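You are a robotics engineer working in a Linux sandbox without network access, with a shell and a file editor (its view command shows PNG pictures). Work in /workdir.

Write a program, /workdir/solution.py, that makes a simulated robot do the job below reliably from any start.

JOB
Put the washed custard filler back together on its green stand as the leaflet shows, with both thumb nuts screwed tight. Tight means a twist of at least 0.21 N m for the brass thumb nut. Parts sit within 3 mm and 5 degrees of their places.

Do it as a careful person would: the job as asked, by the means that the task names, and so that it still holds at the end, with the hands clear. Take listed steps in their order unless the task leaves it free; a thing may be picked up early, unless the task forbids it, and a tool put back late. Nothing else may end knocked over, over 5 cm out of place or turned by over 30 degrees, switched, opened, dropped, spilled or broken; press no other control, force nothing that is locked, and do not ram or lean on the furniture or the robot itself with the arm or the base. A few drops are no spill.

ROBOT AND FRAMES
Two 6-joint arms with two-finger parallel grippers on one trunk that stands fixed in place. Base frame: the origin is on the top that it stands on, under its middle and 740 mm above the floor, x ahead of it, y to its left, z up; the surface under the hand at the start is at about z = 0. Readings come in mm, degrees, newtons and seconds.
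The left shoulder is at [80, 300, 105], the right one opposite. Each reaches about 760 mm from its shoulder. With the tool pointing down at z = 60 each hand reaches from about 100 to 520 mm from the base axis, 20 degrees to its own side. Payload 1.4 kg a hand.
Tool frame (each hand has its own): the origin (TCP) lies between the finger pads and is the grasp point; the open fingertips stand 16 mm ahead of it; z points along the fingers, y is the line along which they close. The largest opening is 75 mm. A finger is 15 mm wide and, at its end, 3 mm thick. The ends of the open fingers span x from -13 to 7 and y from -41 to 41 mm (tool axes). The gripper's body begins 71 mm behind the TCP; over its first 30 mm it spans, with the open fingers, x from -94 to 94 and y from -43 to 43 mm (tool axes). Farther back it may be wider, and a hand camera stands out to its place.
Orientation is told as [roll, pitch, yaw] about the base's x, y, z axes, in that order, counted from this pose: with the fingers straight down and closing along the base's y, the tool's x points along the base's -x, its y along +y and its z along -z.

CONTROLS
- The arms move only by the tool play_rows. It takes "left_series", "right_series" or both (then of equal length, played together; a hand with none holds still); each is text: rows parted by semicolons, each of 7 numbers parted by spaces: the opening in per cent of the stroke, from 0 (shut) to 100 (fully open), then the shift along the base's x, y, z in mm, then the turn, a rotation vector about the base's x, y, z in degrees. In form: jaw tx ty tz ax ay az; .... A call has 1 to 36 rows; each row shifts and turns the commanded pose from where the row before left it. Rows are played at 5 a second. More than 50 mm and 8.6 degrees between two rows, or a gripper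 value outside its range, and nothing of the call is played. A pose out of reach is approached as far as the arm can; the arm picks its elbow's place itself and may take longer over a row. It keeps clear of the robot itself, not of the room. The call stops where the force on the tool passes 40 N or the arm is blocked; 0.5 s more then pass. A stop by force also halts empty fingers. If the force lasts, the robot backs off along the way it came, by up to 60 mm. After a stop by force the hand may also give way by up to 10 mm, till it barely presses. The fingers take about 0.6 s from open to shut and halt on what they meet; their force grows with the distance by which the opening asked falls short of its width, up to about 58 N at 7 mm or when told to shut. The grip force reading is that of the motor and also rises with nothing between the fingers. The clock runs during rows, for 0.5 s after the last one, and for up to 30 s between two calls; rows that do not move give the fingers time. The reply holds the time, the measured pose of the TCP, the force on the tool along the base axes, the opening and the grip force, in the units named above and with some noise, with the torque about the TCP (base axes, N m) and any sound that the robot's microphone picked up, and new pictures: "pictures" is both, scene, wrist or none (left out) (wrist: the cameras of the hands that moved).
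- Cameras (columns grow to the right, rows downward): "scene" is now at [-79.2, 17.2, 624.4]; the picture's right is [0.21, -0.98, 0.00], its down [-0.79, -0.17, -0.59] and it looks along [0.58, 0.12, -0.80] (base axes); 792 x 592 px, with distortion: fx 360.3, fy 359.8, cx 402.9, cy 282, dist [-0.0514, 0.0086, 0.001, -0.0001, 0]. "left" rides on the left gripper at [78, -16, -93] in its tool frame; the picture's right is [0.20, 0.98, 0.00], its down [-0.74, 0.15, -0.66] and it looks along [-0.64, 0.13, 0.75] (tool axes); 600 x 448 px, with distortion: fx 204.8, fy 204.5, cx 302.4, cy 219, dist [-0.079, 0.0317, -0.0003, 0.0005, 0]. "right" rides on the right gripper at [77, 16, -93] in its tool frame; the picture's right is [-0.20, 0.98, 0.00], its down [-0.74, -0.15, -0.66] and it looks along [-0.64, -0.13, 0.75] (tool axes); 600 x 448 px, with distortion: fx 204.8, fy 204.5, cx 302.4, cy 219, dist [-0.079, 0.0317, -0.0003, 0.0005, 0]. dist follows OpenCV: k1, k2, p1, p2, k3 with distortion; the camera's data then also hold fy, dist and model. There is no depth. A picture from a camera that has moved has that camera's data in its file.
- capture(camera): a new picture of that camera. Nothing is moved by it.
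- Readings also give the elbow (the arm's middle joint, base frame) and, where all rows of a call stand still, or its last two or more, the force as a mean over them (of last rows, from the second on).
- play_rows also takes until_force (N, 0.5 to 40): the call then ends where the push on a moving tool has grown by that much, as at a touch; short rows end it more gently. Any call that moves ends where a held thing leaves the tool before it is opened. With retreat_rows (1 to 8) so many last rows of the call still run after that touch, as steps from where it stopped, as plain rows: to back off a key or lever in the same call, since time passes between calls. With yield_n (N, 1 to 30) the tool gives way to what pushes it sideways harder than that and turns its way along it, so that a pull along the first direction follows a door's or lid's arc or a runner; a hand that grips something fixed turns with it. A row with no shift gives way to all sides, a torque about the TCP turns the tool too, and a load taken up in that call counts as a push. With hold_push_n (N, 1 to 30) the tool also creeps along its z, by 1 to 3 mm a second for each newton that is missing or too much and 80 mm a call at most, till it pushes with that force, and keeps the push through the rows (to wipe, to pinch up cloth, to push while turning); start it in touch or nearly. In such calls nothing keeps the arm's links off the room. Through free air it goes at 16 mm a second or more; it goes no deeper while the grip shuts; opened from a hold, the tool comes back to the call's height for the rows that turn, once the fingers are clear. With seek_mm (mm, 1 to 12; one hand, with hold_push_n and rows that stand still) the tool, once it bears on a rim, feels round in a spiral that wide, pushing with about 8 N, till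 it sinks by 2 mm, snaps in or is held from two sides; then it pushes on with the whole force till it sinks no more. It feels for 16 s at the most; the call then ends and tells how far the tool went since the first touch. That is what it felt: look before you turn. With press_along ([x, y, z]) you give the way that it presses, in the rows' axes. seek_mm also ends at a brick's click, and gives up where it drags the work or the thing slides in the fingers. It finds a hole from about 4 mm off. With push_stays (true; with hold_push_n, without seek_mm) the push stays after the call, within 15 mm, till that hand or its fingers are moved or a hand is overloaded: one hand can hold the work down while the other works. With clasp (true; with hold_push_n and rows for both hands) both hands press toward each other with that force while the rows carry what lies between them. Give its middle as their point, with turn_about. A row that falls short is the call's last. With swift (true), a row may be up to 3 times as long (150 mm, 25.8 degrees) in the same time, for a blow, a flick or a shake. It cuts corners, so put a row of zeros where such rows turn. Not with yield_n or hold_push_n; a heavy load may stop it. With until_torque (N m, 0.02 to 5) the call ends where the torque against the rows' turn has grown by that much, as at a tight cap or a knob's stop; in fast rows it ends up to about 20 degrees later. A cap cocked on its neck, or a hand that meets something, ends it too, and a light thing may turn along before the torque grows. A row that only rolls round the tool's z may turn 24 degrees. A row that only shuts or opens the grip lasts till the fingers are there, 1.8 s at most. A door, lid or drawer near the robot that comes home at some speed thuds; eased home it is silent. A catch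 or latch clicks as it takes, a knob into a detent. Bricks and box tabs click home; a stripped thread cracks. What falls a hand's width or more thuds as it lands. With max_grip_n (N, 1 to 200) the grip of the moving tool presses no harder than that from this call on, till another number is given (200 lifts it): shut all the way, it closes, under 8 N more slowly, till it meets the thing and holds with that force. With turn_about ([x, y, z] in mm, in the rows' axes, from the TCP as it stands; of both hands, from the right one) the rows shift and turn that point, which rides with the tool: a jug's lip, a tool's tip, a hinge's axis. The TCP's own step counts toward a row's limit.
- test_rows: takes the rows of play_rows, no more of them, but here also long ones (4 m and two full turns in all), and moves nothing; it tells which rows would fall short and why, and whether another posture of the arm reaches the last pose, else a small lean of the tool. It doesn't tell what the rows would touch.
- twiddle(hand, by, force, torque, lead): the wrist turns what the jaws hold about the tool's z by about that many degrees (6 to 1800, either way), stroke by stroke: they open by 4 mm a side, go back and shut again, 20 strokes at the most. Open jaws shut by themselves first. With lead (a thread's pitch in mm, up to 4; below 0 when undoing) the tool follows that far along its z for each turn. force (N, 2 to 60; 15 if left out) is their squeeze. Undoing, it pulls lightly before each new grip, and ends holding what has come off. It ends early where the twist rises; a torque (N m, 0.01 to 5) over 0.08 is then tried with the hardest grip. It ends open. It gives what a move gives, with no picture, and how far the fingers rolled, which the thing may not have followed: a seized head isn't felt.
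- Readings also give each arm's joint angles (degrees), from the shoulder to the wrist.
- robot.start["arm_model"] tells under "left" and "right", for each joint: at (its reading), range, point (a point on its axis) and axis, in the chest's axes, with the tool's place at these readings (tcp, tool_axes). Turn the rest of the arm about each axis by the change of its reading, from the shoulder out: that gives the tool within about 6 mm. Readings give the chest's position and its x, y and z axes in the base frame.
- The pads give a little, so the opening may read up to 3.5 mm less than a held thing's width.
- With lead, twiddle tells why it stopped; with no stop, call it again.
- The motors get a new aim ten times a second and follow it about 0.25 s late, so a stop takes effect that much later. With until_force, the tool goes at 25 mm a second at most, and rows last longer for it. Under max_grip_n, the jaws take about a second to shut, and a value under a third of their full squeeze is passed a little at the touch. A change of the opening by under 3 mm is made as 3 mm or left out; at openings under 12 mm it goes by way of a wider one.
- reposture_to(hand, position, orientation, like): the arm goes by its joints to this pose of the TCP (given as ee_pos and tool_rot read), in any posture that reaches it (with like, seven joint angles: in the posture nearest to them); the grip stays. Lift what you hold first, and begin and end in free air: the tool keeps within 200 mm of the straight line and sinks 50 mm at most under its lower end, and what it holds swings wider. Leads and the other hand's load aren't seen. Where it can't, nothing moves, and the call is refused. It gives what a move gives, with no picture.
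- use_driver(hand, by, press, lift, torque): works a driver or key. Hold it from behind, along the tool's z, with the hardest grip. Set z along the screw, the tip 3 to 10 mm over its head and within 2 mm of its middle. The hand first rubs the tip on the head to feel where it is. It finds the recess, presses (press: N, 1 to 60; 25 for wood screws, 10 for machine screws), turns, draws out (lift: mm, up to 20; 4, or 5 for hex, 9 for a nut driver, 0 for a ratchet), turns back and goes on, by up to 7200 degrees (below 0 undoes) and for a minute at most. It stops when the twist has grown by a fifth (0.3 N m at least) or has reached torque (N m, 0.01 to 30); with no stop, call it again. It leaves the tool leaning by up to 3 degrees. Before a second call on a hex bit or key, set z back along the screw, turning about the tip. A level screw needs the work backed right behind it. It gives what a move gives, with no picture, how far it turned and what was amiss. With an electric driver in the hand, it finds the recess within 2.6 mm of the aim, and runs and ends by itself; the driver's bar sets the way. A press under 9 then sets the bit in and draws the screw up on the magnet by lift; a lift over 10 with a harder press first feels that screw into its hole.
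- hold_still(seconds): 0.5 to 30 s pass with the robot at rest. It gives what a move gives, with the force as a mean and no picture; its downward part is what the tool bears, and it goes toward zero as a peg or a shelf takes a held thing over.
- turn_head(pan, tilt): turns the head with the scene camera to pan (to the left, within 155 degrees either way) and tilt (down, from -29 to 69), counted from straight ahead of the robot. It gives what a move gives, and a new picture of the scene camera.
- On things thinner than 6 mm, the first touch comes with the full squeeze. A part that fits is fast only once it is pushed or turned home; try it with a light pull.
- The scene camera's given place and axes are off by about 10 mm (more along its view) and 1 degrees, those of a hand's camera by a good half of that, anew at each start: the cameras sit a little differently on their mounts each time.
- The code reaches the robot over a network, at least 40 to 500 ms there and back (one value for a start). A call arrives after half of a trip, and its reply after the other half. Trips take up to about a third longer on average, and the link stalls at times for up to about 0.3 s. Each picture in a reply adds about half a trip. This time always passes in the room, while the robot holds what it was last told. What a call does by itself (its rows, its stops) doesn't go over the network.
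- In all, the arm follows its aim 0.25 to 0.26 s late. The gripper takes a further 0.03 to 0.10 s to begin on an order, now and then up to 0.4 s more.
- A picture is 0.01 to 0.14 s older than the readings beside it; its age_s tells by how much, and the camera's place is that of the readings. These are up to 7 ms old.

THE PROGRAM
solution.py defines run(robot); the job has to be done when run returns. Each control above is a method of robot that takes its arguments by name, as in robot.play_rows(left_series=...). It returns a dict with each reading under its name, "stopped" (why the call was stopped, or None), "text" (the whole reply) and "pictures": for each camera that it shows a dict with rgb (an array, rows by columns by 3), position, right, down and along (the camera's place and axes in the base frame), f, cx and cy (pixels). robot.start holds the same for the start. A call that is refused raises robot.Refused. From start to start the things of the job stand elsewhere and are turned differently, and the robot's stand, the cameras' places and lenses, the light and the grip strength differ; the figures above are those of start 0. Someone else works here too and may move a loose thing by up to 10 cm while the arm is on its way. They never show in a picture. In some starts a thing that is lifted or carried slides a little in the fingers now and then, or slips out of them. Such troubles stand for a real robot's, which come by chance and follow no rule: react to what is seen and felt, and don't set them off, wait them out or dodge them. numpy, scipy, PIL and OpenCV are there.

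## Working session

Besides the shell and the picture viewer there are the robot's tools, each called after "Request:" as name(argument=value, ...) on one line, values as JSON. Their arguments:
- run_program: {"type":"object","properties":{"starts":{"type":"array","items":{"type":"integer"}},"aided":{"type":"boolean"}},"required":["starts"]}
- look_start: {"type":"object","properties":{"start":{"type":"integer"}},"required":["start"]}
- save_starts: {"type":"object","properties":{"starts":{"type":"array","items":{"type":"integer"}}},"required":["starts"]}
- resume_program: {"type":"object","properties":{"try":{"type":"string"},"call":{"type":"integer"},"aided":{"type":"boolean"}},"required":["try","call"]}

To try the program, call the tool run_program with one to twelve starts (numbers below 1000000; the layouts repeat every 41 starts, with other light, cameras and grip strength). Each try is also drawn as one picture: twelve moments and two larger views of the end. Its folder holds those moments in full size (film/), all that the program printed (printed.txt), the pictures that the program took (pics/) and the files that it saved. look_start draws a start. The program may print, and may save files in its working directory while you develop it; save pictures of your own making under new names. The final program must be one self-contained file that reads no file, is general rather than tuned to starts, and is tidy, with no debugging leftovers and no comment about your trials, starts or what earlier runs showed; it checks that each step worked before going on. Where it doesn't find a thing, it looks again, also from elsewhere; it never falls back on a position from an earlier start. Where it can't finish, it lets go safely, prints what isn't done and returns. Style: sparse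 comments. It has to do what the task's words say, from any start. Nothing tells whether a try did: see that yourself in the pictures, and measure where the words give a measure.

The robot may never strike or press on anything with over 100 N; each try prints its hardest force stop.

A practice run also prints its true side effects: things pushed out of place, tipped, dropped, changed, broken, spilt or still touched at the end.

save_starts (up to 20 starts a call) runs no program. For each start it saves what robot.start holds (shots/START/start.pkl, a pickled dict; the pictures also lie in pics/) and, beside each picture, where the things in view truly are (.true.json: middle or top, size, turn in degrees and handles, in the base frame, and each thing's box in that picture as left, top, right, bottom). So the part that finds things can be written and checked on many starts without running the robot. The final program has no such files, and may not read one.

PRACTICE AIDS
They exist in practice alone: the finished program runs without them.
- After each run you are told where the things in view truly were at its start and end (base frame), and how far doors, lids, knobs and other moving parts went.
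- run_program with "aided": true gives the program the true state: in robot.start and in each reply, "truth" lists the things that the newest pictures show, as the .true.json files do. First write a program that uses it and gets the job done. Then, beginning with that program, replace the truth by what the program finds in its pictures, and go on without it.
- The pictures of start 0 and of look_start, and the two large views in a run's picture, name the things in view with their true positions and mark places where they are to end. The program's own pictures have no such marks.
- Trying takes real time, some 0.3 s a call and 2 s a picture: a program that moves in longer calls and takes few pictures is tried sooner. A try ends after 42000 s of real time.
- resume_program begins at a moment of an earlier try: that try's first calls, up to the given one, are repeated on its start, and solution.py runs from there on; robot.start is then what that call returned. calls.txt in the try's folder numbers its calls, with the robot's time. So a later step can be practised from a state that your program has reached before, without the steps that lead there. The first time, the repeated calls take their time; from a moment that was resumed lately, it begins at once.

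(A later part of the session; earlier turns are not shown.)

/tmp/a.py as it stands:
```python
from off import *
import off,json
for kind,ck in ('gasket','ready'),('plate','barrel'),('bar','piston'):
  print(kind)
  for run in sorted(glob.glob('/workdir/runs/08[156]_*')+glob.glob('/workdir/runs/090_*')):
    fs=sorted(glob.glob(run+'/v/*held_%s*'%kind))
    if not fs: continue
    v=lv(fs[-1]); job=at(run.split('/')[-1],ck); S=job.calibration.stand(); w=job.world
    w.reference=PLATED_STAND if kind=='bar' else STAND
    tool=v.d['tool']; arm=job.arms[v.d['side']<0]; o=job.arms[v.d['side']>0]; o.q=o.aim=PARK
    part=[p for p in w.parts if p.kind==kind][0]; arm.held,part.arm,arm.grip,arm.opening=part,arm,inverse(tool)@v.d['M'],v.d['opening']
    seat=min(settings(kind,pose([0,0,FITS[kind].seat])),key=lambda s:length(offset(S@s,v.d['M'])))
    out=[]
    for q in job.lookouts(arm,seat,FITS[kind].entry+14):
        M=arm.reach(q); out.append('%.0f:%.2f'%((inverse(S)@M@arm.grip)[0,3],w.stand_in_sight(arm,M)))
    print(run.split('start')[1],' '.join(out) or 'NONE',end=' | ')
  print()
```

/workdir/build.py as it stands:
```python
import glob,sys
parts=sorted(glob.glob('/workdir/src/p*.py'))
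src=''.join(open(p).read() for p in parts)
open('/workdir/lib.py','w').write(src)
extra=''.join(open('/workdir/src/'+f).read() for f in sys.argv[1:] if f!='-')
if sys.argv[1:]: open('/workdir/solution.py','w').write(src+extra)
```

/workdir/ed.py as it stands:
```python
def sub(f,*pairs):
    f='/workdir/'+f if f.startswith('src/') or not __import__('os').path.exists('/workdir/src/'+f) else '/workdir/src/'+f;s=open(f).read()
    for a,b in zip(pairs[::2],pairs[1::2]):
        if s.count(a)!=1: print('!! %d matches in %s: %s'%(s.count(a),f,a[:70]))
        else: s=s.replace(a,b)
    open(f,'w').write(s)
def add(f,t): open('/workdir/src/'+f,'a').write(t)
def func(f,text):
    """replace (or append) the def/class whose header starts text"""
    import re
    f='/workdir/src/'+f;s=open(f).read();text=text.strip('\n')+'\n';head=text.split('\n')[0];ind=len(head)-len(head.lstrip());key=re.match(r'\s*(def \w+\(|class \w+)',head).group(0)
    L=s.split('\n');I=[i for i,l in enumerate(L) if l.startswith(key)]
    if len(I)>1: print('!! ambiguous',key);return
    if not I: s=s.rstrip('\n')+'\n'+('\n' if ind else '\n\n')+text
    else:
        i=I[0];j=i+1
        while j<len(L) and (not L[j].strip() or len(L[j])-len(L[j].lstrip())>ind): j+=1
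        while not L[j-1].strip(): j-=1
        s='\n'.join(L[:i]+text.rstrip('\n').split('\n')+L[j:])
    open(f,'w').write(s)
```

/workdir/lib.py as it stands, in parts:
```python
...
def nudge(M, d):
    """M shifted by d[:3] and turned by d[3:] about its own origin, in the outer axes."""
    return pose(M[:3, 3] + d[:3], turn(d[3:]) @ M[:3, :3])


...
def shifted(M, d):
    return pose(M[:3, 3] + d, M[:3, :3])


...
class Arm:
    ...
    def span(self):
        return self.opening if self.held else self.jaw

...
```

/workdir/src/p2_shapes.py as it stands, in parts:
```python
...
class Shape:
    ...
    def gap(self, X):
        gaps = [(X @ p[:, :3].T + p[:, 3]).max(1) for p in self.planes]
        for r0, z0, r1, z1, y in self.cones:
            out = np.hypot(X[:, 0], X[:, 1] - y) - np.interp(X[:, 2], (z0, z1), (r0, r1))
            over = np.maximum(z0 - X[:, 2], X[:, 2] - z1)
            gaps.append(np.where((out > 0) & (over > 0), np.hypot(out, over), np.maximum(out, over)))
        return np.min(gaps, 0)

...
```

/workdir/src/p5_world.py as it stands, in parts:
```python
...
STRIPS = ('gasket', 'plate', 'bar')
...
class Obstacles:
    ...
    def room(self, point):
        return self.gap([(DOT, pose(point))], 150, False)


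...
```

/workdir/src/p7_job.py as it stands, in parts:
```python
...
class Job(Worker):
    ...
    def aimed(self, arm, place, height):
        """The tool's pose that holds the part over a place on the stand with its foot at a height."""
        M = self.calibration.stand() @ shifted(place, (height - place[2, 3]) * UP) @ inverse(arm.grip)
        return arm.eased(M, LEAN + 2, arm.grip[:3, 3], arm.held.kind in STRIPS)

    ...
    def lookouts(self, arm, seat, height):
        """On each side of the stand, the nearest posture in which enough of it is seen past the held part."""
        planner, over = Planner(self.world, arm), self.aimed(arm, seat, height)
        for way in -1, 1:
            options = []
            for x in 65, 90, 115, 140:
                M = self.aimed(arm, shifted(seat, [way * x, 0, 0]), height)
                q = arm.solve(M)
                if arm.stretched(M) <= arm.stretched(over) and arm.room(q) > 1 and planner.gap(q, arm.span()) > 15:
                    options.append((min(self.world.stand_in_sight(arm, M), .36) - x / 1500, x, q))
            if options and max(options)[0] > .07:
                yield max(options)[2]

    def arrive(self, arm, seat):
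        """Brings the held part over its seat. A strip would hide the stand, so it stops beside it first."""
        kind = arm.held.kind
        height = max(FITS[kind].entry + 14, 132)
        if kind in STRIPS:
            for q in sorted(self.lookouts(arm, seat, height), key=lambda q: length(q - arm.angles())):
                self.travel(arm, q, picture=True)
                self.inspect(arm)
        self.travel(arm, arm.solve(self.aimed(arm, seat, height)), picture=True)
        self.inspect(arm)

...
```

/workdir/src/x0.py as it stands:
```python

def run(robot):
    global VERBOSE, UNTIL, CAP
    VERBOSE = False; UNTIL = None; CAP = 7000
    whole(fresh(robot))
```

```bash
cd /workdir && cat > /tmp/e.py <<'EOF'
from ed import *
sub('p7_job.py', '''            for x in 65, 90, 115, 140:
                M = self.aimed(arm, shifted(seat, [way * x, 0, 0]), height)
''', '''            for x, yaw in product((30, 65, 90, 115, 140), (0, -20, 20, -40, 40)):
                M = self.aimed(arm, nudge(seat, np.array([way * x, 0, 0, 0, 0, yaw])), height)
''')
sub('p7_job.py', '''.36) - x / 1500, x, q))''', '''.36) - x / 1500 - abs(yaw) / 500, *q))''')
sub('p7_job.py', '''yield max(options)[2]''', '''yield np.array(max(options)[1:])''')
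EOF
./py /tmp/e.py; sed -i "s/    if not fs: continue/    if not fs or '1015' in run: continue/; s/out.append('%.0f:%.2f'%((inverse(S)@M@arm.grip)\[0,3\],/out.append('%.0f,%.0f:%.2f'%(*offset(inverse(S)@M@arm.grip,seat)[[0,5]],/" /tmp/a.py; time ./py /tmp/a.py
```

```text
gasket
1012 -30,40:0.44 65,0:0.49 | 1013 -90,-0:0.41 90,-20:0.63 | 1014 30,-40:0.22 | 1016 -65,0:0.49 90,-0:0.46 | 1017 -30,-40:0.24 30,-40:0.30 | 1018 -30,40:0.44 65,0:0.52 | 1019 -65,0:0.40 65,0:0.60 | 1021 -90,-0:0.45 140,-20:0.43 | 1022 -65,-0:0.46 65,-0:0.42 | 1023 -65,0:0.46 30,40:0.40 | 1024 -30,-40:0.29 | 1026 -140,-0:0.48 65,-0:0.45 | 1027 -90,-0:0.39 30,20:0.37 | 1028 -140,-0:0.28 30,-40:0.27 | 1029 115,20:0.39 | 1032 -140,0:0.31 65,0:0.44 | 1033 -65,-20:0.42 115,0:0.41 | 1034 -140,-0:0.40 65,0:0.39 | 1035 -30,40:0.45 65,-0:0.53 | 1036 -65,0:0.42 | 1037 -65,-0:0.45 30,40:0.37 | 1038 -115,-0:0.42 65,-0:0.43 | 1039 -65,-0:0.44 65,-0:0.65 | 123019 -115,-0:0.43 65,-0:0.44 | 123022 -140,-0:0.46 65,-0:0.48 | 205023 -65,0:0.39 90,0:0.47 | 205027 -140,0:0.29 90,0:0.35 | 41000 -65,-0:0.45 30,-40:0.64 | 410010 -140,-0:0.42 65,-0:0.37 | 41005 -65,0:0.37 90,-0:0.46 | 41006 -140,-0:0.53 65,-0:0.38 | 41036 -115,0:0.42 65,-0:0.57 | 82024 -30,-40:0.26 140,-0:0.28 | 82031 -140,-0:0.47 65,-0:0.44 | 1017 -30,-40:0.23 30,-40:0.29 | 1027 -65,-0:0.35 30,20:0.38 | 2054 -65,-0:0.51 115,0:0.39 | 2058 -30,-40:0.41 90,0:0.37 | 
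plate
1012 -30,40:0.31 90,0:0.31 | 1013 -30,-40:0.21 90,-20:0.20 | 1014 -30,-40:0.18 30,-40:0.18 | 1016 -115,0:0.34 115,0:0.29 | 1017 -30,-40:0.30 90,0:0.20 | 1018 -30,40:0.33 140,0:0.36 | 1019 -30,40:0.22 140,0:0.29 | 1021 -30,-40:0.20 140,-40:0.26 | 1022 NONE | 1023 -140,0:0.38 30,40:0.31 | 1024 -30,-40:0.29 30,-40:0.22 | 1026 -30,-40:0.26 140,-0:0.36 | 1027 -30,-40:0.27 30,-40:0.18 | 1028 -30,-40:0.30 90,-0:0.20 | 1029 -115,0:0.31 30,-40:0.28 | 1032 -30,40:0.21 90,0:0.32 | 1033 -140,-0:0.36 140,0:0.27 | 1034 -30,-40:0.27 115,0:0.31 | 1035 -30,40:0.28 90,-0:0.32 | 1036 -30,-40:0.18 90,0:0.20 | 1037 -115,-0:0.31 30,40:0.19 | 1038 -30,-40:0.29 115,-0:0.32 | 1039 30,-40:0.17 | 123019 -30,-40:0.30 140,-0:0.36 | 123022 -30,40:0.31 115,-0:0.32 | 205023 -140,-0:0.44 115,0:0.29 | 205027 -30,40:0.23 140,0:0.34 | 41000 -30,-40:0.26 30,-40:0.21 | 410010 -30,40:0.24 115,20:0.27 | 41005 -115,20:0.34 115,-0:0.26 | 41006 -140,-0:0.25 115,-0:0.30 | 41036 -30,40:0.17 140,0:0.30 | 82024 -90,0:0.20 30,-40:0.30 | 82031 -30,-40:0.31 115,-0:0.34 | 1017 -30,-40:0.32 90,0:0.29 | 1027 -30,-40:0.26 30,-40:0.19 | 2054 -90,-0:0.33 30,-40:0.32 | 2058 -115,-0:0.35 140,0:0.26 | 
bar
1012 -30,0:0.09 65,0:0.20 | 1013 -30,-40:0.36 30,-0:0.21 | 1014 -30,40:0.19 65,0:0.27 | 1016 -90,-0:0.41 90,0:0.22 | 1017 -65,-40:0.30 65,0:0.30 | 1018 -115,-20:0.37 30,-40:0.19 | 1019 -115,40:0.34 65,0:0.19 | 1021 -65,-20:0.20 | 1022 65,-20:0.18 | 1023 -65,-20:0.16 30,-0:0.23 | 1024 -30,-0:0.25 30,-0:0.23 | 1026 -30,-40:0.22 65,-0:0.33 | 1027 -30,-0:0.13 30,-0:0.23 | 1028 -30,0:0.30 65,0:0.27 | 1029 -65,-0:0.21 90,-40:0.37 | 1032 -65,-20:0.35 30,-40:0.20 | 1033 -90,-0:0.29 140,0:0.24 | 1034 -30,40:0.36 65,0:0.32 | 1035 -65,-20:0.36 30,-0:0.17 | 1036 65,0:0.27 | 1037 -65,-20:0.21 30,-0:0.21 | 1038 -30,-40:0.22 65,0:0.34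 | 1039 65,-20:0.18 | 123019 -30,40:0.19 65,0:0.30 | 123022 -115,-0:0.38 65,-0:0.20 | 205023 -90,40:0.38 30,0:0.16 | 205027 -30,-0:0.25 65,-20:0.17 | 41000 -30,-40:0.19 30,-40:0.18 | 410010 -65,-20:0.35 30,-0:0.19 | 41005 65,-0:0.23 | 41006 65,-0:0.18 | 41036 -65,-20:0.36 30,-0:0.19 | 82024 -65,0:0.27 30,-40:0.21 | 82031 -30,-40:0.22 65,-0:0.34 | Traceback (most recent call last):
  File "/tmp/a.py", line 8, in <module>
    v=lv(fs[-1]); job=at(run.split('/')[-1],ck); S=job.calibration.stand(); w=job.world
                      ~~^^^^^^^^^^^^^^^^^^^^^^^
  File "/workdir/off.py", line 14, in at
    return restore(Dummy(),'/workdir/runs/%s/ck_%s.pkl'%(run,tag))
  File "offsrc", line 2732, in restore
FileNotFoundError: [Errno 2] No such file or directory: '/workdir/runs/090_start1017/ck_piston.pkl'

real	0m13.898s
user	0m13.616s
sys	0m0.256s
```

```bash
cd /workdir && cat > /tmp/e.py <<'EOF'
from ed import *
sub('p7_job.py', '''        if kind in STRIPS:
            for q in sorted(self.lookouts''', '''        if kind in STRIPS and arm.snags < 2:
            for q in sorted(self.lookouts''')
sub('p7_job.py', '''arm.room(q) > 1 and planner.gap(q, arm.span()) > 15:''', '''arm.room(q) > 1 and planner.gap(q, arm.span()) > 13:''')
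EOF
grep -n "def lookouts" -A30 src/p7_job.py; sed -n 1,30p src/p2_shapes.py | grep -n "STUD"; grep -n "^STAND\|^LEAFLET" -A4 src/p2_shapes.py
```

```text
495:    def lookouts(self, arm, seat, height):
496-        """On each side of the stand, the nearest posture in which enough of it is seen past the held part."""
497-        planner, over = Planner(self.world, arm), self.aimed(arm, seat, height)
498-        for way in -1, 1:
499-            options = []
500-            for x, yaw in product((30, 65, 90, 115, 140), (0, -20, 20, -40, 40)):
501-                M = self.aimed(arm, nudge(seat, np.array([way * x, 0, 0, 0, 0, yaw])), height)
502-                q = arm.solve(M)
503-                if arm.stretched(M) <= arm.stretched(over) and arm.room(q) > 1 and planner.gap(q, arm.span()) > 15:
504-                    options.append((min(self.world.stand_in_sight(arm, M), .36) - x / 1500 - abs(yaw) / 500, *q))
505-            if options and max(options)[0] > .07:
506-                yield np.array(max(options)[1:])
507-
508-    def arrive(self, arm, seat):
509-        """Brings the held part over its seat. A strip would hide the stand, so it stops beside it first."""
510-        kind = arm.held.kind
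511-        height = max(FITS[kind].entry + 14, 132)
512-        if kind in STRIPS:
513-            for q in sorted(self.lookouts(arm, seat, height), key=lambda q: length(q - arm.angles())):
514-                self.travel(arm, q, picture=True)
515-                self.inspect(arm)
516-        self.travel(arm, arm.solve(self.aimed(arm, seat, height)), picture=True)
517-        self.inspect(arm)
518-
519-    def enter(self, arm, seat):
520-        """Starts the held part on its guides and returns where they are, or None. Each miss makes the
521-        places near it less likely, and the next try goes to the likeliest."""
522-        kind = arm.held.kind
523-        fit, guides = FITS[kind], box([0], GUIDES.get(kind, [0]), [0])
524-        asides = RNG.normal(0, [1, 1, 0, 0, 0, .25], (200, 6)) * (1 + fit.catch) / 2
525-        asides = np.vstack([np.zeros(6), asides, -asides])
119:STAND = Shape(
120-    [c for y in STUDS for c in turned([(9, 8), (9, 66), (4, 66), (4, 167), (3, STUD_TOP)], y)],
121-    [FOOT, BOARD],
122-    border(55, 140, 0, 14) + border(55, 140, 8, 14) + border(27, 136, 66) + border(27, 136, SHELF)
123-    + [ring(11.5, SHELF, y) for y in STATIONS] + [ring(3, STUD_TOP, y) for y in STUDS],
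--
194:LEAFLET = Shape(
195-    hulls=[np.vstack([box((0, 190), (-212, 212), [0]), box((152, 162), (-212, 212), [264])])], clear=True,
196-    edges=[line([x, -208, z], [x, 208, z]) for x, z in ((0, 0), (152, 264))]
197-    + [line([0, y, 0], [152, y, 264]) for y in (-212, 212)])
198-WALL = Shape(hulls=[box((-500, 500), (0, 60), (0, 700))])
```

```bash
cd /workdir && cat > /tmp/e.py <<'EOF'
from ed import *
sub('p7_job.py', '''        if kind in STRIPS:
            for q in sorted(self.lookouts''', '''        if kind in STRIPS and arm.snags < 2:
            for q in sorted(self.lookouts''')
EOF
./py /tmp/e.py; python build.py dev.py x0.py && python lint.py
```

```text
unused globals set()
attrs never set ['cost', 'simplices', 'width', 'OPEN', 'start', 'SLACK', 'search', 'STIFFNESS', 'Refused', 'turn_head', 'DRIFT', 'STAND', 'entry', 'play_rows', 'test_rows', 'SAG', 'FRICTION', 'catch', 'equations', 'CENTRES', 'SCENE', 'groups']
attrs never read ['force']
long lines 0
```

```bash
cd /workdir && ls runs | tail -6 && grep -c "def lookouts" solution.py && grep -n "arm.snags < 2" src/p7_job.py && tail -6 solution.py && python lint.py | head -1
```

```text
089_start2060
089_start2061
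090_start1017
090_start1027
090_start2054
090_start2058
1
512:        if kind in STRIPS and arm.snags < 2:
logged(Worker, 'examine', lambda a, r: (a[1].kind, a[1].middle().round().tolist(), round(lean(a[1].pose)), round(float(a[1].match), 1))); logged(Job, 'shove', lambda a, r: (r, a[1].kind, a[1].middle().round().tolist())); logged(Job, 'let_go')

def run(robot):
    global VERBOSE, UNTIL, CAP
    VERBOSE = False; UNTIL = None; CAP = 7000
    whole(fresh(robot))
unused globals set()
```

Request:
run_program(starts=[1012,1013,1014,1017,1022,1024,1027,1039,41000,41015,2054,2058], aided=true)

```text
start 1012: the program ran to its end; ended at 1608 s after 635 calls; force stops 0; side effects: none; picture: runs/091_start1012/film.png
truly, at the start (base frame, mm): custard filler stand middle [350.0, 248.0, 84.0], turned -82.0 degrees; white nozzle middle [415.0, 648.0, 26.0], turned 111.0 degrees; white nozzle middle [494.0, 217.0, 26.0], turned 55.0 degrees; white nozzle middle [137.0, 608.0, 26.0], turned 0.0 degrees; blue gasket middle [255.0, -60.0, 18.0], turned -90.0 degrees; red valve middle [245.0, 620.0, 42.0], turned -90.0 degrees; red valve middle [245.0, 550.0, 42.0], turned -90.0 degrees; red valve middle [245.0, 480.0, 42.0], turned -90.0 degrees; amber barrel middle [75.0, 534.0, 31.0], turned -139.0 degrees; amber barrel middle [491.0, 514.0, 31.0], turned 44.0 degrees; amber barrel middle [377.0, 451.0, 31.0], turned -1.0 degrees; clamp plate middle [345.0, -60.0, 19.0], turned -90.0 degrees; wooden push bar middle [488.0, -133.0, 9.0], turned 94.0 degrees; black piston middle [481.0, 387.0, 44.0], turned 85.0 degrees; black piston middle [466.0, 140.0, 44.0], turned 7.0 degrees; black piston middle [486.0, 53.0, 44.0], turned -35.0 degrees
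truly, at the end (base frame, mm): custard filler stand middle [350.0, 248.0, 84.0], turned -82.0 degrees; blue gasket middle [350.0, 248.0, 82.0], turned -82.0 degrees; amber barrel middle [339.0, 323.0, 115.0], turned 93.0 degrees; amber barrel middle [349.0, 248.0, 115.0], turned 8.0 degrees; amber barrel middle [362.0, 173.0, 115.0], turned -83.0 degrees; clamp plate middle [350.0, 249.0, 149.0], turned -82.0 degrees; wooden push bar middle [349.0, 248.0, 197.0], turned -81.0 degrees; black piston middle [349.0, 248.0, 162.0], turned 33.0 degrees; black piston middle [338.0, 323.0, 163.0], turned 85.0 degrees; black piston middle [361.0, 173.0, 162.0], turned -41.0 degrees; brass thumb nut middle [367.0, 127.0, 160.0], turned -82.0 degrees; brass thumb nut middle [332.0, 369.0, 160.0], turned -46.0 degrees
230 the nut is not in the fingers | 635 The filler is together and both nuts are tight. cpu 86 wall 3637 rss 229

start 1013: the program ran to its end; ended at 1513 s after 567 calls; force stops 0; side effects: none; picture: runs/091_start1013/film.png
truly, at the start (base frame, mm): custard filler stand middle [393.0, 17.0, 84.0], turned -91.0 degrees; white nozzle middle [382.0, 474.0, 26.0], turned 48.0 degrees; white nozzle middle [547.0, 94.0, 26.0], turned -180.0 degrees; white nozzle middle [224.0, -31.0, 26.0], turned 14.0 degrees; blue gasket middle [305.0, -310.0, 18.0], turned -90.0 degrees; red valve middle [295.0, 370.0, 42.0], turned -90.0 degrees; red valve middle [295.0, 300.0, 42.0], turned -90.0 degrees; red valve middle [295.0, 230.0, 42.0], turned -90.0 degrees; amber barrel middle [453.0, 217.0, 31.0], turned -173.0 degrees; amber barrel middle [220.0, 452.0, 31.0], turned 21.0 degrees; amber barrel middle [206.0, 281.0, 31.0], turned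 101.0 degrees; clamp plate middle [395.0, -310.0, 19.0], turned -90.0 degrees; wooden push bar middle [581.0, -288.0, 9.0], turned 22.0 degrees; black piston middle [230.0, 92.0, 44.0], turned -85.0 degrees; black piston middle [431.0, 297.0, 44.0], turned 97.0 degrees; black piston middle [524.0, -117.0, 44.0], turned 149.0 degrees
truly, at the end (base frame, mm): custard filler stand middle [392.0, 17.0, 84.0], turned -91.0 degrees; blue gasket middle [392.0, 18.0, 82.0], turned -91.0 degrees; amber barrel middle [392.0, 17.0, 115.0], turned 156.0 degrees; amber barrel middle [391.0, -60.0, 115.0], turned -101.0 degrees; amber barrel middle [393.0, 94.0, 115.0], turned 25.0 degrees; clamp plate middle [392.0, 18.0, 149.0], turned 89.0 degrees; wooden push bar middle [392.0, 17.0, 197.0], turned 89.0 degrees; black piston middle [393.0, 94.0, 162.0], turned -71.0 degrees; black piston middle [392.0, 18.0, 163.0], turned 51.0 degrees; black piston middle [390.0, -60.0, 162.0], turned 148.0 degrees; brass thumb nut middle [395.0, 139.0, 160.0], turned -99.0 degrees; brass thumb nut middle [390.0, -105.0, 160.0], turned -120.0 degrees
55 the nozzle is not where it was | 567 The filler is together and both nuts are tight. cpu 92 wall 3186 rss 230

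start 1014: the program ran to its end; ended at 1401 s after 611 calls; force stops 0; side effects: none; picture: runs/091_start1014/film.png
truly, at the start (base frame, mm): custard filler stand middle [344.0, 6.0, 84.0], turned -83.0 degrees; white nozzle middle [446.0, 398.0, 26.0], turned -68.0 degrees; white nozzle middle [199.0, 29.0, 26.0], turned 56.0 degrees; white nozzle middle [74.0, 63.0, 26.0], turned 2.0 degrees; blue gasket middle [255.0, -310.0, 18.0], turned -90.0 degrees; red valve middle [245.0, 370.0, 42.0], turned -90.0 degrees; red valve middle [245.0, 300.0, 42.0], turned -90.0 degrees; red valve middle [245.0, 230.0, 42.0], turned -90.0 degrees; amber barrel middle [353.0, 244.0, 31.0], turned 158.0 degrees; amber barrel middle [392.0, 491.0, 31.0], turned -57.0 degrees; amber barrel middle [598.0, 305.0, 31.0], turned -18.0 degrees; clamp plate middle [345.0, -310.0, 19.0], turned -90.0 degrees; wooden push bar middle [195.0, -204.0, 9.0], turned -87.0 degrees; black piston middle [469.0, 128.0, 44.0], turned 99.0 degrees; black piston middle [452.0, 256.0, 44.0], turned 36.0 degrees; black piston middle [160.0, 170.0, 44.0], turned 100.0 degrees
truly, at the end (base frame, mm): custard filler stand middle [344.0, 6.0, 84.0], turned -83.0 degrees; blue gasket middle [344.0, 5.0, 82.0], turned 97.0 degrees; amber barrel middle [344.0, 5.0, 115.0], turned 105.0 degrees; amber barrel middle [333.0, 81.0, 115.0], turned -95.0 degrees; amber barrel middle [353.0, -69.0, 115.0], turned -40.0 degrees; clamp plate middle [344.0, 6.0, 149.0], turned 97.0 degrees; wooden push bar middle [343.0, 6.0, 197.0], turned -83.0 degrees; black piston middle [334.0, 81.0, 162.0], turned 106.0 degrees; black piston middle [343.0, 6.0, 162.0], turned -17.0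 degrees; black piston middle [353.0, -69.0, 162.0], turned 78.0 degrees; brass thumb nut middle [360.0, -115.0, 160.0], turned -48.0 degrees; brass thumb nut middle [328.0, 127.0, 160.0], turned 64.0 degrees
611 The filler is together and both nuts are tight. cpu 76 wall 3363 rss 229

start 1017: the program ran to its end; ended at 2005 s after 792 calls; force stops 0; side effects: none; picture: runs/091_start1017/film.png
truly, at the start (base frame, mm): custard filler stand middle [356.0, 5.0, 84.0], turned -90.0 degrees; white nozzle middle [479.0, 115.0, 26.0], turned 150.0 degrees; white nozzle middle [241.0, -70.0, 26.0], turned -92.0 degrees; white nozzle middle [172.0, 328.0, 26.0], turned -50.0 degrees; blue gasket middle [305.0, -310.0, 18.0], turned -90.0 degrees; red valve middle [295.0, 370.0, 42.0], turned -90.0 degrees; red valve middle [295.0, 300.0, 42.0], turned -90.0 degrees; red valve middle [295.0, 230.0, 42.0], turned -90.0 degrees; amber barrel middle [487.0, 419.0, 31.0], turned -180.0 degrees; amber barrel middle [173.0, 423.0, 31.0], turned -105.0 degrees; amber barrel middle [426.0, 341.0, 31.0], turned 40.0 degrees; clamp plate middle [395.0, -310.0, 19.0], turned -90.0 degrees; wooden push bar middle [516.0, -296.0, 9.0], turned 88.0 degrees; black piston middle [478.0, 41.0, 44.0], turned 152.0 degrees; black piston middle [144.0, 54.0, 44.0], turned 32.0 degrees; black piston middle [185.0, -261.0, 44.0], turned -110.0 degrees
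truly, at the end (base frame, mm): custard filler stand middle [356.0, 5.0, 84.0], turned -90.0 degrees; blue gasket middle [357.0, 5.0, 82.0], turned 90.0 degrees; amber barrel middle [356.0, 5.0, 115.0], turned 135.0 degrees; amber barrel middle [356.0, -70.0, 115.0], turned 27.0 degrees; amber barrel middle [356.0, 82.0, 115.0], turned -5.0 degrees; clamp plate middle [357.0, 6.0, 149.0], turned 90.0 degrees; wooden push bar middle [356.0, 5.0, 197.0], turned 90.0 degrees; black piston middle [356.0, 82.0, 162.0], turned -164.0 degrees; black piston middle [355.0, 5.0, 162.0], turned 1.0 degrees; black piston middle [355.0, -71.0, 162.0], turned -97.0 degrees; brass thumb nut middle [357.0, 127.0, 160.0], turned 139.0 degrees; brass thumb nut middle [356.0, -117.0, 160.0], turned 172.0 degrees
190 the barrel is not in the fingers | 222 the barrel is not in the fingers | 738 the piston is not in the fingers | 792 The filler is together and both nuts are tight. cpu 108 wall 4554 rss 228

start 1022: the program ran to its end; ended at 1502 s after 549 calls; force stops 0; side effects: none; picture: runs/091_start1022/film.png
truly, at the start (base frame, mm): custard filler stand middle [363.0, 93.0, 84.0], turned -89.0 degrees; white nozzle middle [252.0, 523.0, 26.0], turned -45.0 degrees; white nozzle middle [517.0, 534.0, 26.0], turned -17.0 degrees; white nozzle middle [479.0, 14.0, 26.0], turned -52.0 degrees; blue gasket middle [305.0, -210.0, 18.0], turned -90.0 degrees; red valve middle [295.0, 470.0, 42.0], turned -90.0 degrees; red valve middle [295.0, 400.0, 42.0], turned -90.0 degrees; red valve middle [295.0, 330.0, 42.0], turned -90.0 degrees; amber barrel middle [197.0, 255.0, 31.0], turned 153.0 degrees; amber barrel middle [365.0, 575.0, 31.0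], turned -145.0 degrees; amber barrel middle [416.0, 332.0, 31.0], turned 56.0 degrees; clamp plate middle [395.0, -210.0, 19.0], turned -90.0 degrees; wooden push bar middle [538.0, -181.0, 9.0], turned 23.0 degrees; black piston middle [536.0, 363.0, 44.0], turned 77.0 degrees; black piston middle [524.0, 162.0, 44.0], turned -42.0 degrees; black piston middle [529.0, -82.0, 44.0], turned -76.0 degrees
truly, at the end (base frame, mm): custard filler stand middle [363.0, 93.0, 84.0], turned -89.0 degrees; blue gasket middle [363.0, 93.0, 82.0], turned -89.0 degrees; amber barrel middle [363.0, 171.0, 115.0], turned 93.0 degrees; amber barrel middle [362.0, 94.0, 115.0], turned -170.0 degrees; amber barrel middle [363.0, 18.0, 115.0], turned -4.0 degrees; clamp plate middle [362.0, 94.0, 149.0], turned -89.0 degrees; wooden push bar middle [363.0, 95.0, 197.0], turned 91.0 degrees; black piston middle [362.0, 94.0, 162.0], turned 33.0 degrees; black piston middle [362.0, 171.0, 162.0], turned -26.0 degrees; black piston middle [363.0, 18.0, 162.0], turned -59.0 degrees; brass thumb nut middle [362.0, 215.0, 160.0], turned 5.0 degrees; brass thumb nut middle [364.0, -29.0, 160.0], turned -163.0 degrees
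549 The filler is together and both nuts are tight. cpu 73 wall 3751 rss 224

start 1024: the program ran to its end; ended at 1532 s after 561 calls; force stops 0; side effects: none; picture: runs/091_start1024/film.png
truly, at the start (base frame, mm): custard filler stand middle [398.0, 7.0, 84.0], turned -91.0 degrees; white nozzle middle [580.0, 283.0, 26.0], turned 180.0 degrees; white nozzle middle [234.0, 184.0, 26.0], turned 114.0 degrees; white nozzle middle [509.0, 119.0, 26.0], turned -75.0 degrees; blue gasket middle [305.0, -310.0, 18.0], turned -90.0 degrees; red valve middle [295.0, 370.0, 42.0], turned -90.0 degrees; red valve middle [295.0, 300.0, 42.0], turned -90.0 degrees; red valve middle [295.0, 230.0, 42.0], turned -90.0 degrees; amber barrel middle [164.0, 176.0, 31.0], turned 27.0 degrees; amber barrel middle [271.0, 449.0, 31.0], turned -173.0 degrees; amber barrel middle [405.0, 288.0, 31.0], turned 46.0 degrees; clamp plate middle [395.0, -310.0, 19.0], turned -90.0 degrees; wooden push bar middle [494.0, -400.0, 20.0], turned 107.0 degrees; black piston middle [198.0, 72.0, 44.0], turned -92.0 degrees; black piston middle [264.0, -104.0, 44.0], turned 162.0 degrees; black piston middle [490.0, -187.0, 44.0], turned -39.0 degrees
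truly, at the end (base frame, mm): custard filler stand middle [398.0, 7.0, 84.0], turned -91.0 degrees; blue gasket middle [398.0, 7.0, 82.0], turned 88.0 degrees; amber barrel middle [399.0, 83.0, 115.0], turned -4.0 degrees; amber barrel middle [396.0, -70.0, 115.0], turned 103.0 degrees; amber barrel middle [398.0, 8.0, 115.0], turned -1.0 degrees; clamp plate middle [398.0, 7.0, 149.0], turned -91.0 degrees; wooden push bar middle [397.0, 6.0, 197.0], turned -91.0 degrees; black piston middle [399.0, 83.0, 162.0], turned -64.0 degrees; black piston middle [398.0, 7.0, 162.0], turned 175.0 degrees; black piston middle [396.0, -70.0, 162.0], turned -25.0 degrees; brass thumb nut middle [395.0, -115.0, 160.0], turned 1.0 degrees; brass thumb nut middle [401.0, 129.0, 160.0], turned 100.0 degrees
561 The filler is together and both nuts are tight. cpu 73 wall 3680 rss 228

start 1027: the program ran to its end; ended at 1858 s after 805 calls; force stops 0; side effects: none; picture: runs/091_start1027/film.png
truly, at the start (base frame, mm): custard filler stand middle [357.0, 86.0, 84.0], turned -92.0 degrees; white nozzle middle [233.0, 226.0, 26.0], turned 178.0 degrees; white nozzle middle [151.0, 276.0, 26.0], turned -92.0 degrees; white nozzle middle [153.0, 427.0, 26.0], turned 143.0 degrees; blue gasket middle [305.0, -210.0, 18.0], turned -90.0 degrees; red valve middle [295.0, 470.0, 42.0], turned -90.0 degrees; red valve middle [295.0, 400.0, 42.0], turned -90.0 degrees; red valve middle [295.0, 330.0, 42.0], turned -90.0 degrees; amber barrel middle [523.0, 273.0, 31.0], turned 100.0 degrees; amber barrel middle [408.0, 291.0, 31.0], turned 145.0 degrees; amber barrel middle [164.0, 549.0, 31.0], turned 98.0 degrees; clamp plate middle [395.0, -210.0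, 19.0], turned -90.0 degrees; wooden push bar middle [549.0, -74.0, 9.0], turned 88.0 degrees; black piston middle [154.0, 171.0, 44.0], turned 138.0 degrees; black piston middle [534.0, 140.0, 44.0], turned -143.0 degrees; black piston middle [122.0, -38.0, 44.0], turned 20.0 degrees
truly, at the end (base frame, mm): custard filler stand middle [357.0, 86.0, 84.0], turned -92.0 degrees; blue gasket middle [357.0, 86.0, 82.0], turned -92.0 degrees; amber barrel middle [354.0, 11.0, 115.0], turned 38.0 degrees; amber barrel middle [357.0, 85.0, 115.0], turned 112.0 degrees; amber barrel middle [359.0, 162.0, 115.0], turned 51.0 degrees; clamp plate middle [357.0, 86.0, 149.0], turned -92.0 degrees; wooden push bar middle [357.0, 86.0, 197.0], turned 88.0 degrees; black piston middle [357.0, 86.0, 162.0], turned 121.0 degrees; black piston middle [360.0, 162.0, 163.0], turned -116.0 degrees; black piston middle [353.0, 11.0, 162.0], turned 48.0 degrees; brass thumb nut middle [362.0, 208.0, 160.0], turned -57.0 degrees; brass thumb nut middle [352.0, -36.0, 160.0], turned 78.0 degrees
805 The filler is together and both nuts are tight. cpu 86 wall 4893 rss 230

start 1039: the program ran to its end; ended at 1907 s after 766 calls; force stops 0; side effects: none; picture: runs/091_start1039/film.png
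truly, at the start (base frame, mm): custard filler stand middle [358.0, 87.0, 84.0], turned -91.0 degrees; white nozzle middle [124.0, 136.0, 26.0], turned 155.0 degrees; white nozzle middle [533.0, 522.0, 26.0], turned 40.0 degrees; blue gasket middle [305.0, -210.0, 18.0], turned -90.0 degrees; red valve middle [295.0, 470.0, 42.0], turned -90.0 degrees; red valve middle [295.0, 400.0, 42.0], turned -90.0 degrees; red valve middle [295.0, 330.0, 42.0], turned -90.0 degrees; amber barrel middle [598.0, 505.0, 31.0], turned 19.0 degrees; amber barrel middle [476.0, 319.0, 31.0], turned -30.0 degrees; amber barrel middle [403.0, 312.0, 31.0], turned 16.0 degrees; clamp plate middle [395.0, -210.0, 19.0], turned -90.0 degrees; wooden push bar middle [475.0, -210.0, 25.0], turned -90.0 degrees; black piston middle [170.0, 293.0, 44.0], turned -110.0 degrees; black piston middle [236.0, 179.0, 44.0], turned 174.0 degrees; black piston middle [578.0, -223.0, 44.0], turned -42.0 degrees; brass thumb nut middle [195.0, -28.0, 9.0], turned -7.0 degrees
truly, at the end (base frame, mm): custard filler stand middle [358.0, 87.0, 84.0], turned -91.0 degrees; blue gasket middle [359.0, 86.0, 82.0], turned -91.0 degrees; amber barrel middle [357.0, 11.0, 115.0], turned -41.0 degrees; amber barrel middle [358.0, 86.0, 115.0], turned -62.0 degrees; amber barrel middle [359.0, 164.0, 115.0], turned -30.0 degrees; clamp plate middle [359.0, 87.0, 149.0], turned -91.0 degrees; wooden push bar middle [359.0, 87.0, 197.0], turned -91.0 degrees; black piston middle [359.0, 163.0, 162.0], turned -81.0 degrees; black piston middle [358.0, 86.0, 162.0], turned 161.0 degrees; black piston middle [357.0, 11.0, 162.0], turned -7.0 degrees; brass thumb nut middle [360.0, 209.0, 160.0], turned 10.0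 degrees; brass thumb nut middle [357.0, -35.0, 160.0], turned 79.0 degrees
59 the nozzle is not where it was | 766 The filler is together and both nuts are tight. cpu 117 wall 4473 rss 229

start 41000: the program ran to its end; ended at 1533 s after 606 calls; force stops 0; side effects: none; picture: runs/091_start41000/film.png
truly, at the start (base frame, mm): custard filler stand middle [315.0, 50.0, 84.0], turned -90.0 degrees; white nozzle middle [408.0, 368.0, 26.0], turned 17.0 degrees; white nozzle middle [209.0, 99.0, 26.0], turned -172.0 degrees; white nozzle middle [131.0, 104.0, 26.0], turned -152.0 degrees; blue gasket middle [255.0, -260.0, 18.0], turned -90.0 degrees; red valve middle [245.0, 420.0, 42.0], turned -90.0 degrees; red valve middle [245.0, 350.0, 42.0], turned -90.0 degrees; red valve middle [245.0, 280.0, 42.0], turned -90.0 degrees; amber barrel middle [355.0, 473.0, 31.0], turned 30.0 degrees; amber barrel middle [208.0, 32.0, 31.0], turned 175.0 degrees; amber barrel middle [167.0, 487.0, 31.0], turned -76.0 degrees; clamp plate middle [345.0, -260.0, 19.0], turned -90.0 degrees; wooden push bar middle [460.0, -266.0, 21.0], turned 52.0 degrees; black piston middle [490.0, -60.0, 44.0], turned -4.0 degrees; black piston middle [452.0, 250.0, 44.0], turned -57.0 degrees; black piston middle [461.0, 91.0, 44.0], turned 20.0 degrees
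truly, at the end (base frame, mm): custard filler stand middle [315.0, 50.0, 84.0], turned -90.0 degrees; blue gasket middle [315.0, 50.0, 82.0], turned -90.0 degrees; amber barrel middle [315.0, 127.0, 115.0], turned -30.0 degrees; amber barrel middle [315.0, -25.0, 115.0], turned 160.0 degrees; amber barrel middle [315.0, 50.0, 115.0], turned 150.0 degrees; clamp plate middle [315.0, 51.0, 149.0], turned -90.0 degrees; wooden push bar middle [314.0, 50.0, 197.0], turned 90.0 degrees; black piston middle [315.0, -26.0, 162.0], turned 10.0 degrees; black piston middle [315.0, 126.0, 162.0], turned -88.0 degrees; black piston middle [314.0, 50.0, 162.0], turned 36.0 degrees; brass thumb nut middle [315.0, 172.0, 160.0], turned 63.0 degrees; brass thumb nut middle [315.0, -72.0, 160.0], turned -82.0 degrees
606 The filler is together and both nuts are tight. cpu 77 wall 3521 rss 230

start 41015: the program ran to its end; ended at 1648 s after 670 calls; force stops 0; side effects: none; picture: runs/091_start41015/film.png
truly, at the start (base frame, mm): custard filler stand middle [420.0, 101.0, 84.0], turned 71.0 degrees; white nozzle middle [90.0, 154.0, 26.0], turned -92.0 degrees; white nozzle middle [471.0, 501.0, 26.0], turned -136.0 degrees; white nozzle middle [136.0, 421.0, 26.0], turned 133.0 degrees; blue gasket middle [305.0, -210.0, 18.0], turned -90.0 degrees; red valve middle [295.0, 470.0, 42.0], turned -90.0 degrees; red valve middle [295.0, 400.0, 42.0], turned -90.0 degrees; red valve middle [295.0, 330.0, 42.0], turned -90.0 degrees; amber barrel middle [240.0, 372.0, 31.0], turned 168.0 degrees; amber barrel middle [427.0, 316.0, 31.0], turned -91.0 degrees; amber barrel middle [505.0, 431.0, 31.0], turned 133.0 degrees; clamp plate middle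 [395.0, -210.0, 19.0], turned -90.0 degrees; wooden push bar middle [576.0, -159.0, 18.0], turned 175.0 degrees; black piston middle [508.0, 301.0, 44.0], turned 20.0 degrees; black piston middle [235.0, 25.0, 44.0], turned 11.0 degrees; black piston middle [479.0, -223.0, 44.0], turned 169.0 degrees
truly, at the end (base frame, mm): custard filler stand middle [420.0, 101.0, 84.0], turned 71.0 degrees; blue gasket middle [421.0, 100.0, 82.0], turned -109.0 degrees; amber barrel middle [420.0, 100.0, 115.0], turned 164.0 degrees; amber barrel middle [395.0, 30.0, 115.0], turned -155.0 degrees; amber barrel middle [444.0, 172.0, 115.0], turned 144.0 degrees; clamp plate middle [420.0, 100.0, 149.0], turned -109.0 degrees; wooden push bar middle [420.0, 101.0, 197.0], turned -109.0 degrees; black piston middle [420.0, 101.0, 162.0], turned -15.0 degrees; black piston middle [445.0, 172.0, 162.0], turned 52.0 degrees; black piston middle [395.0, 29.0, 163.0], turned -166.0 degrees; brass thumb nut middle [460.0, 216.0, 160.0], turned 164.0 degrees; brass thumb nut middle [381.0, -15.0, 160.0], turned -46.0 degrees
26 the gasket cannot be taken as planned | 86 the gasket is not right down | 670 The filler is together and both nuts are tight. cpu 95 wall 3690 rss 229

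start 2054: the program ran to its end; ended at 1666 s after 647 calls; force stops 0; side effects: none; picture: runs/091_start2054/film.png
truly, at the start (base frame, mm): custard filler stand middle [363.0, -105.0, 84.0], turned -96.0 degrees; white nozzle middle [304.0, 380.0, 26.0], turned 108.0 degrees; white nozzle middle [185.0, -102.0, 26.0], turned -83.0 degrees; white nozzle middle [148.0, -6.0, 26.0], turned 125.0 degrees; blue gasket middle [305.0, -410.0, 18.0], turned -90.0 degrees; red valve middle [295.0, 270.0, 42.0], turned -90.0 degrees; red valve middle [295.0, 200.0, 42.0], turned -90.0 degrees; red valve middle [295.0, 130.0, 42.0], turned -90.0 degrees; amber barrel middle [516.0, 145.0, 31.0], turned -49.0 degrees; amber barrel middle [483.0, 314.0, 31.0], turned -112.0 degrees; amber barrel middle [414.0, 117.0, 31.0], turned 33.0 degrees; clamp plate middle [395.0, -410.0, 19.0], turned -90.0 degrees; wooden push bar middle [546.0, -452.0, 20.0], turned -6.0 degrees; black piston middle [516.0, -39.0, 44.0], turned 119.0 degrees; black piston middle [533.0, -315.0, 44.0], turned -117.0 degrees; black piston middle [495.0, -179.0, 44.0], turned -37.0 degrees
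truly, at the end (base frame, mm): custard filler stand middle [364.0, -105.0, 84.0], turned -96.0 degrees; blue gasket middle [363.0, -105.0, 82.0], turned 84.0 degrees; amber barrel middle [363.0, -104.0, 115.0], turned -85.0 degrees; amber barrel middle [355.0, -181.0, 115.0], turned -162.0 degrees; amber barrel middle [372.0, -29.0, 115.0], turned -19.0 degrees; clamp plate middle [364.0, -104.0, 149.0], turned 84.0 degrees; wooden push bar middle [363.0, -105.0, 197.0], turned 84.0 degrees; black piston middle [363.0, -104.0, 162.0], turned 97.0 degrees; black piston middle [371.0, -29.0, 162.0], turned -78.0 degrees; black piston middle [355.0, -181.0, 162.0], turned -73.0 degrees; brass thumb nut middle [377.0, 17.0, 160.0], turned -151.0 degrees; brass thumb nut middle [350.0, -226.0, 160.0], turned -147.0 degrees
59 the nozzle is not where it was | 307 the right hand has met something | 313 the right arm was stopped: stopped in row 5 (right hand): the arm was  | 319 the right arm was stopped: stopped in row 4 (right hand): the arm was  | 647 The filler is together and both nuts are tight. cpu 96 wall 3700 rss 229

start 2058: the program ran to its end; ended at 1682 s after 739 calls; force stops 0; side effects: none; picture: runs/091_start2058/film.png
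truly, at the start (base frame, mm): custard filler stand middle [277.0, -158.0, 84.0], turned -175.0 degrees; white nozzle middle [83.0, 153.0, 26.0], turned -104.0 degrees; white nozzle middle [543.0, 11.0, 26.0], turned 174.0 degrees; white nozzle middle [387.0, 76.0, 13.0], turned -56.0 degrees; blue gasket middle [305.0, -410.0, 18.0], turned -90.0 degrees; red valve middle [295.0, 270.0, 42.0], turned -90.0 degrees; red valve middle [295.0, 200.0, 42.0], turned -90.0 degrees; red valve middle [295.0, 130.0, 42.0], turned -90.0 degrees; amber barrel middle [399.0, 359.0, 31.0], turned -28.0 degrees; amber barrel middle [579.0, 169.0, 31.0], turned 169.0 degrees; amber barrel middle [150.0, 45.0, 31.0], turned -55.0 degrees; clamp plate middle [395.0, -410.0, 19.0], turned -90.0 degrees; wooden push bar middle [558.0, -466.0, 9.0], turned -168.0 degrees; black piston middle [531.0, -186.0, 44.0], turned 20.0 degrees; black piston middle [208.0, -299.0, 44.0], turned -40.0 degrees; black piston middle [469.0, -86.0, 44.0], turned 0.0 degrees
truly, at the end (base frame, mm): custard filler stand middle [277.0, -158.0, 84.0], turned -175.0 degrees; blue gasket middle [277.0, -159.0, 82.0], turned 5.0 degrees; amber barrel middle [277.0, -158.0, 115.0], turned -113.0 degrees; amber barrel middle [352.0, -152.0, 115.0], turned 130.0 degrees; amber barrel middle [200.0, -165.0, 115.0], turned -124.0 degrees; clamp plate middle [277.0, -159.0, 149.0], turned 5.0 degrees; wooden push bar middle [276.0, -159.0, 197.0], turned -175.0 degrees; black piston middle [352.0, -152.0, 162.0], turned 27.0 degrees; black piston middle [276.0, -158.0, 163.0], turned -65.0 degrees; black piston middle [200.0, -165.0, 163.0], turned -24.0 degrees; brass thumb nut middle [398.0, -147.0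, 160.0], turned -139.0 degrees; brass thumb nut middle [156.0, -170.0, 160.0], turned 14.0 degrees
711 the bar is not in the fingers | 739 The filler is together and both nuts are tight. cpu 94 wall 3993 rss 228
```

```bash
cd /workdir && ls && ls runs | tail -15 && wc -l src/*.py
```

```text
__pycache__
acc.py
acc2.py
all.sh
ba.py
base.py
body.py
build.py
cal.py
cal2.py
call.txt
cals.pkl
cases.py
cases2.py
crop.py
crop2.py
dbg.py
det.py
det2.py
det2s.py
drift.py
dry.py
ed.py
en.py
ends.py
final_080.py
final_089.py
fitkin.py
fl.py
g1.py
g2.py
g3.py
g4.py
g5.py
g6.py
g7.py
g8.py
g9.py
geo.py
grip.pkl
guard_d.pkl
guard_in.pkl
kin.py
last.sh
lib.py
lint.py
log.sh
lw.py
mo.py
mont.py
mv.py
nutatt.py
off.py
pics
pl.py
plays.py
pm.py
pn.py
pp.py
pp2.py
prof.py
prof2.py
prof3.py
prof4.py
pt.py
py
runs
seat.py
seat_s.py
sfm.py
shots
sight.pkl
sim.py
solution.py
src
src_old43
src_old49
src_old50
src_old54
src_old55
src_old59
src_old61
src_old62
src_old63
src_old66
src_old71
src_old79
src_old81
src_old86
src_old89
start0
t1.py
t2.py
t3.py
t4.py
t5.py
t6.py
t7.py
t8.py
tab.py
tr.py
tw.py
views0.pkl
vis.py
why.py
090_start1027
090_start2054
090_start2058
091_start1012
091_start1013
091_start1014
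091_start1017
091_start1022
091_start1024
091_start1027
091_start1039
091_start2054
091_start2058
091_start41000
091_start41015
   193 src/dev.py
   129 src/p1_geo.py
   199 src/p2_shapes.py
   279 src/p3_vision.py
   362 src/p4_rig.py
   437 src/p5_world.py
   429 src/p6_plan.py
   787 src/p7_job.py
     5 src/x0.py
    72 src/x1.py
    45 src/x2.py
     9 src/x3.py
    12 src/x4.py
    16 src/x8.py
    17 src/x9.py
  2991 total
```

```bash
cd /workdir && cat runs/091_start2054/printed.txt | tail -30; grep -n -i "blocked\|met something" runs/091_start2054/log.txt | head -20; echo; cat runs/091_start41015/printed.txt | tail -20
```

```text
59 the nozzle is not where it was | 307 the right hand has met something | 313 the right arm was stopped: stopped in row 5 (right hand): the arm was  | 319 the right arm was stopped: stopped in row 4 (right hand): the arm was  | 647 The filler is together and both nuts are tight. cpu 96 wall 3700 rss 229
83:[307 852s p91] !! play_rows stopped in row 11 (right hand): the arm was blocked (forearm on something outside); the commanded pose is now the measured one {}
84:[307 852s p91] >> the right hand has met something
85:[313 866s p94] !! play_rows stopped in row 5 (right hand): the arm was blocked (forearm on something outside); the commanded pose is now the measured one {}
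86:[313 866s p94] >> the right arm was stopped: stopped in row 5 (right hand): the arm was blocked (forearm on something outside); the commanded pose is now the measured one
87:[319 880s p97] !! play_rows stopped in row 4 (right hand): the arm was blocked (forearm on something outside); the commanded pose is now the measured one {}
88:[319 880s p97] >> the right arm was stopped: stopped in row 4 (right hand): the arm was blocked (forearm on something outside); the commanded pose is now the measured one

26 the gasket cannot be taken as planned | 86 the gasket is not right down | 670 The filler is together and both nuts are tight. cpu 95 wall 3690 rss 229
```

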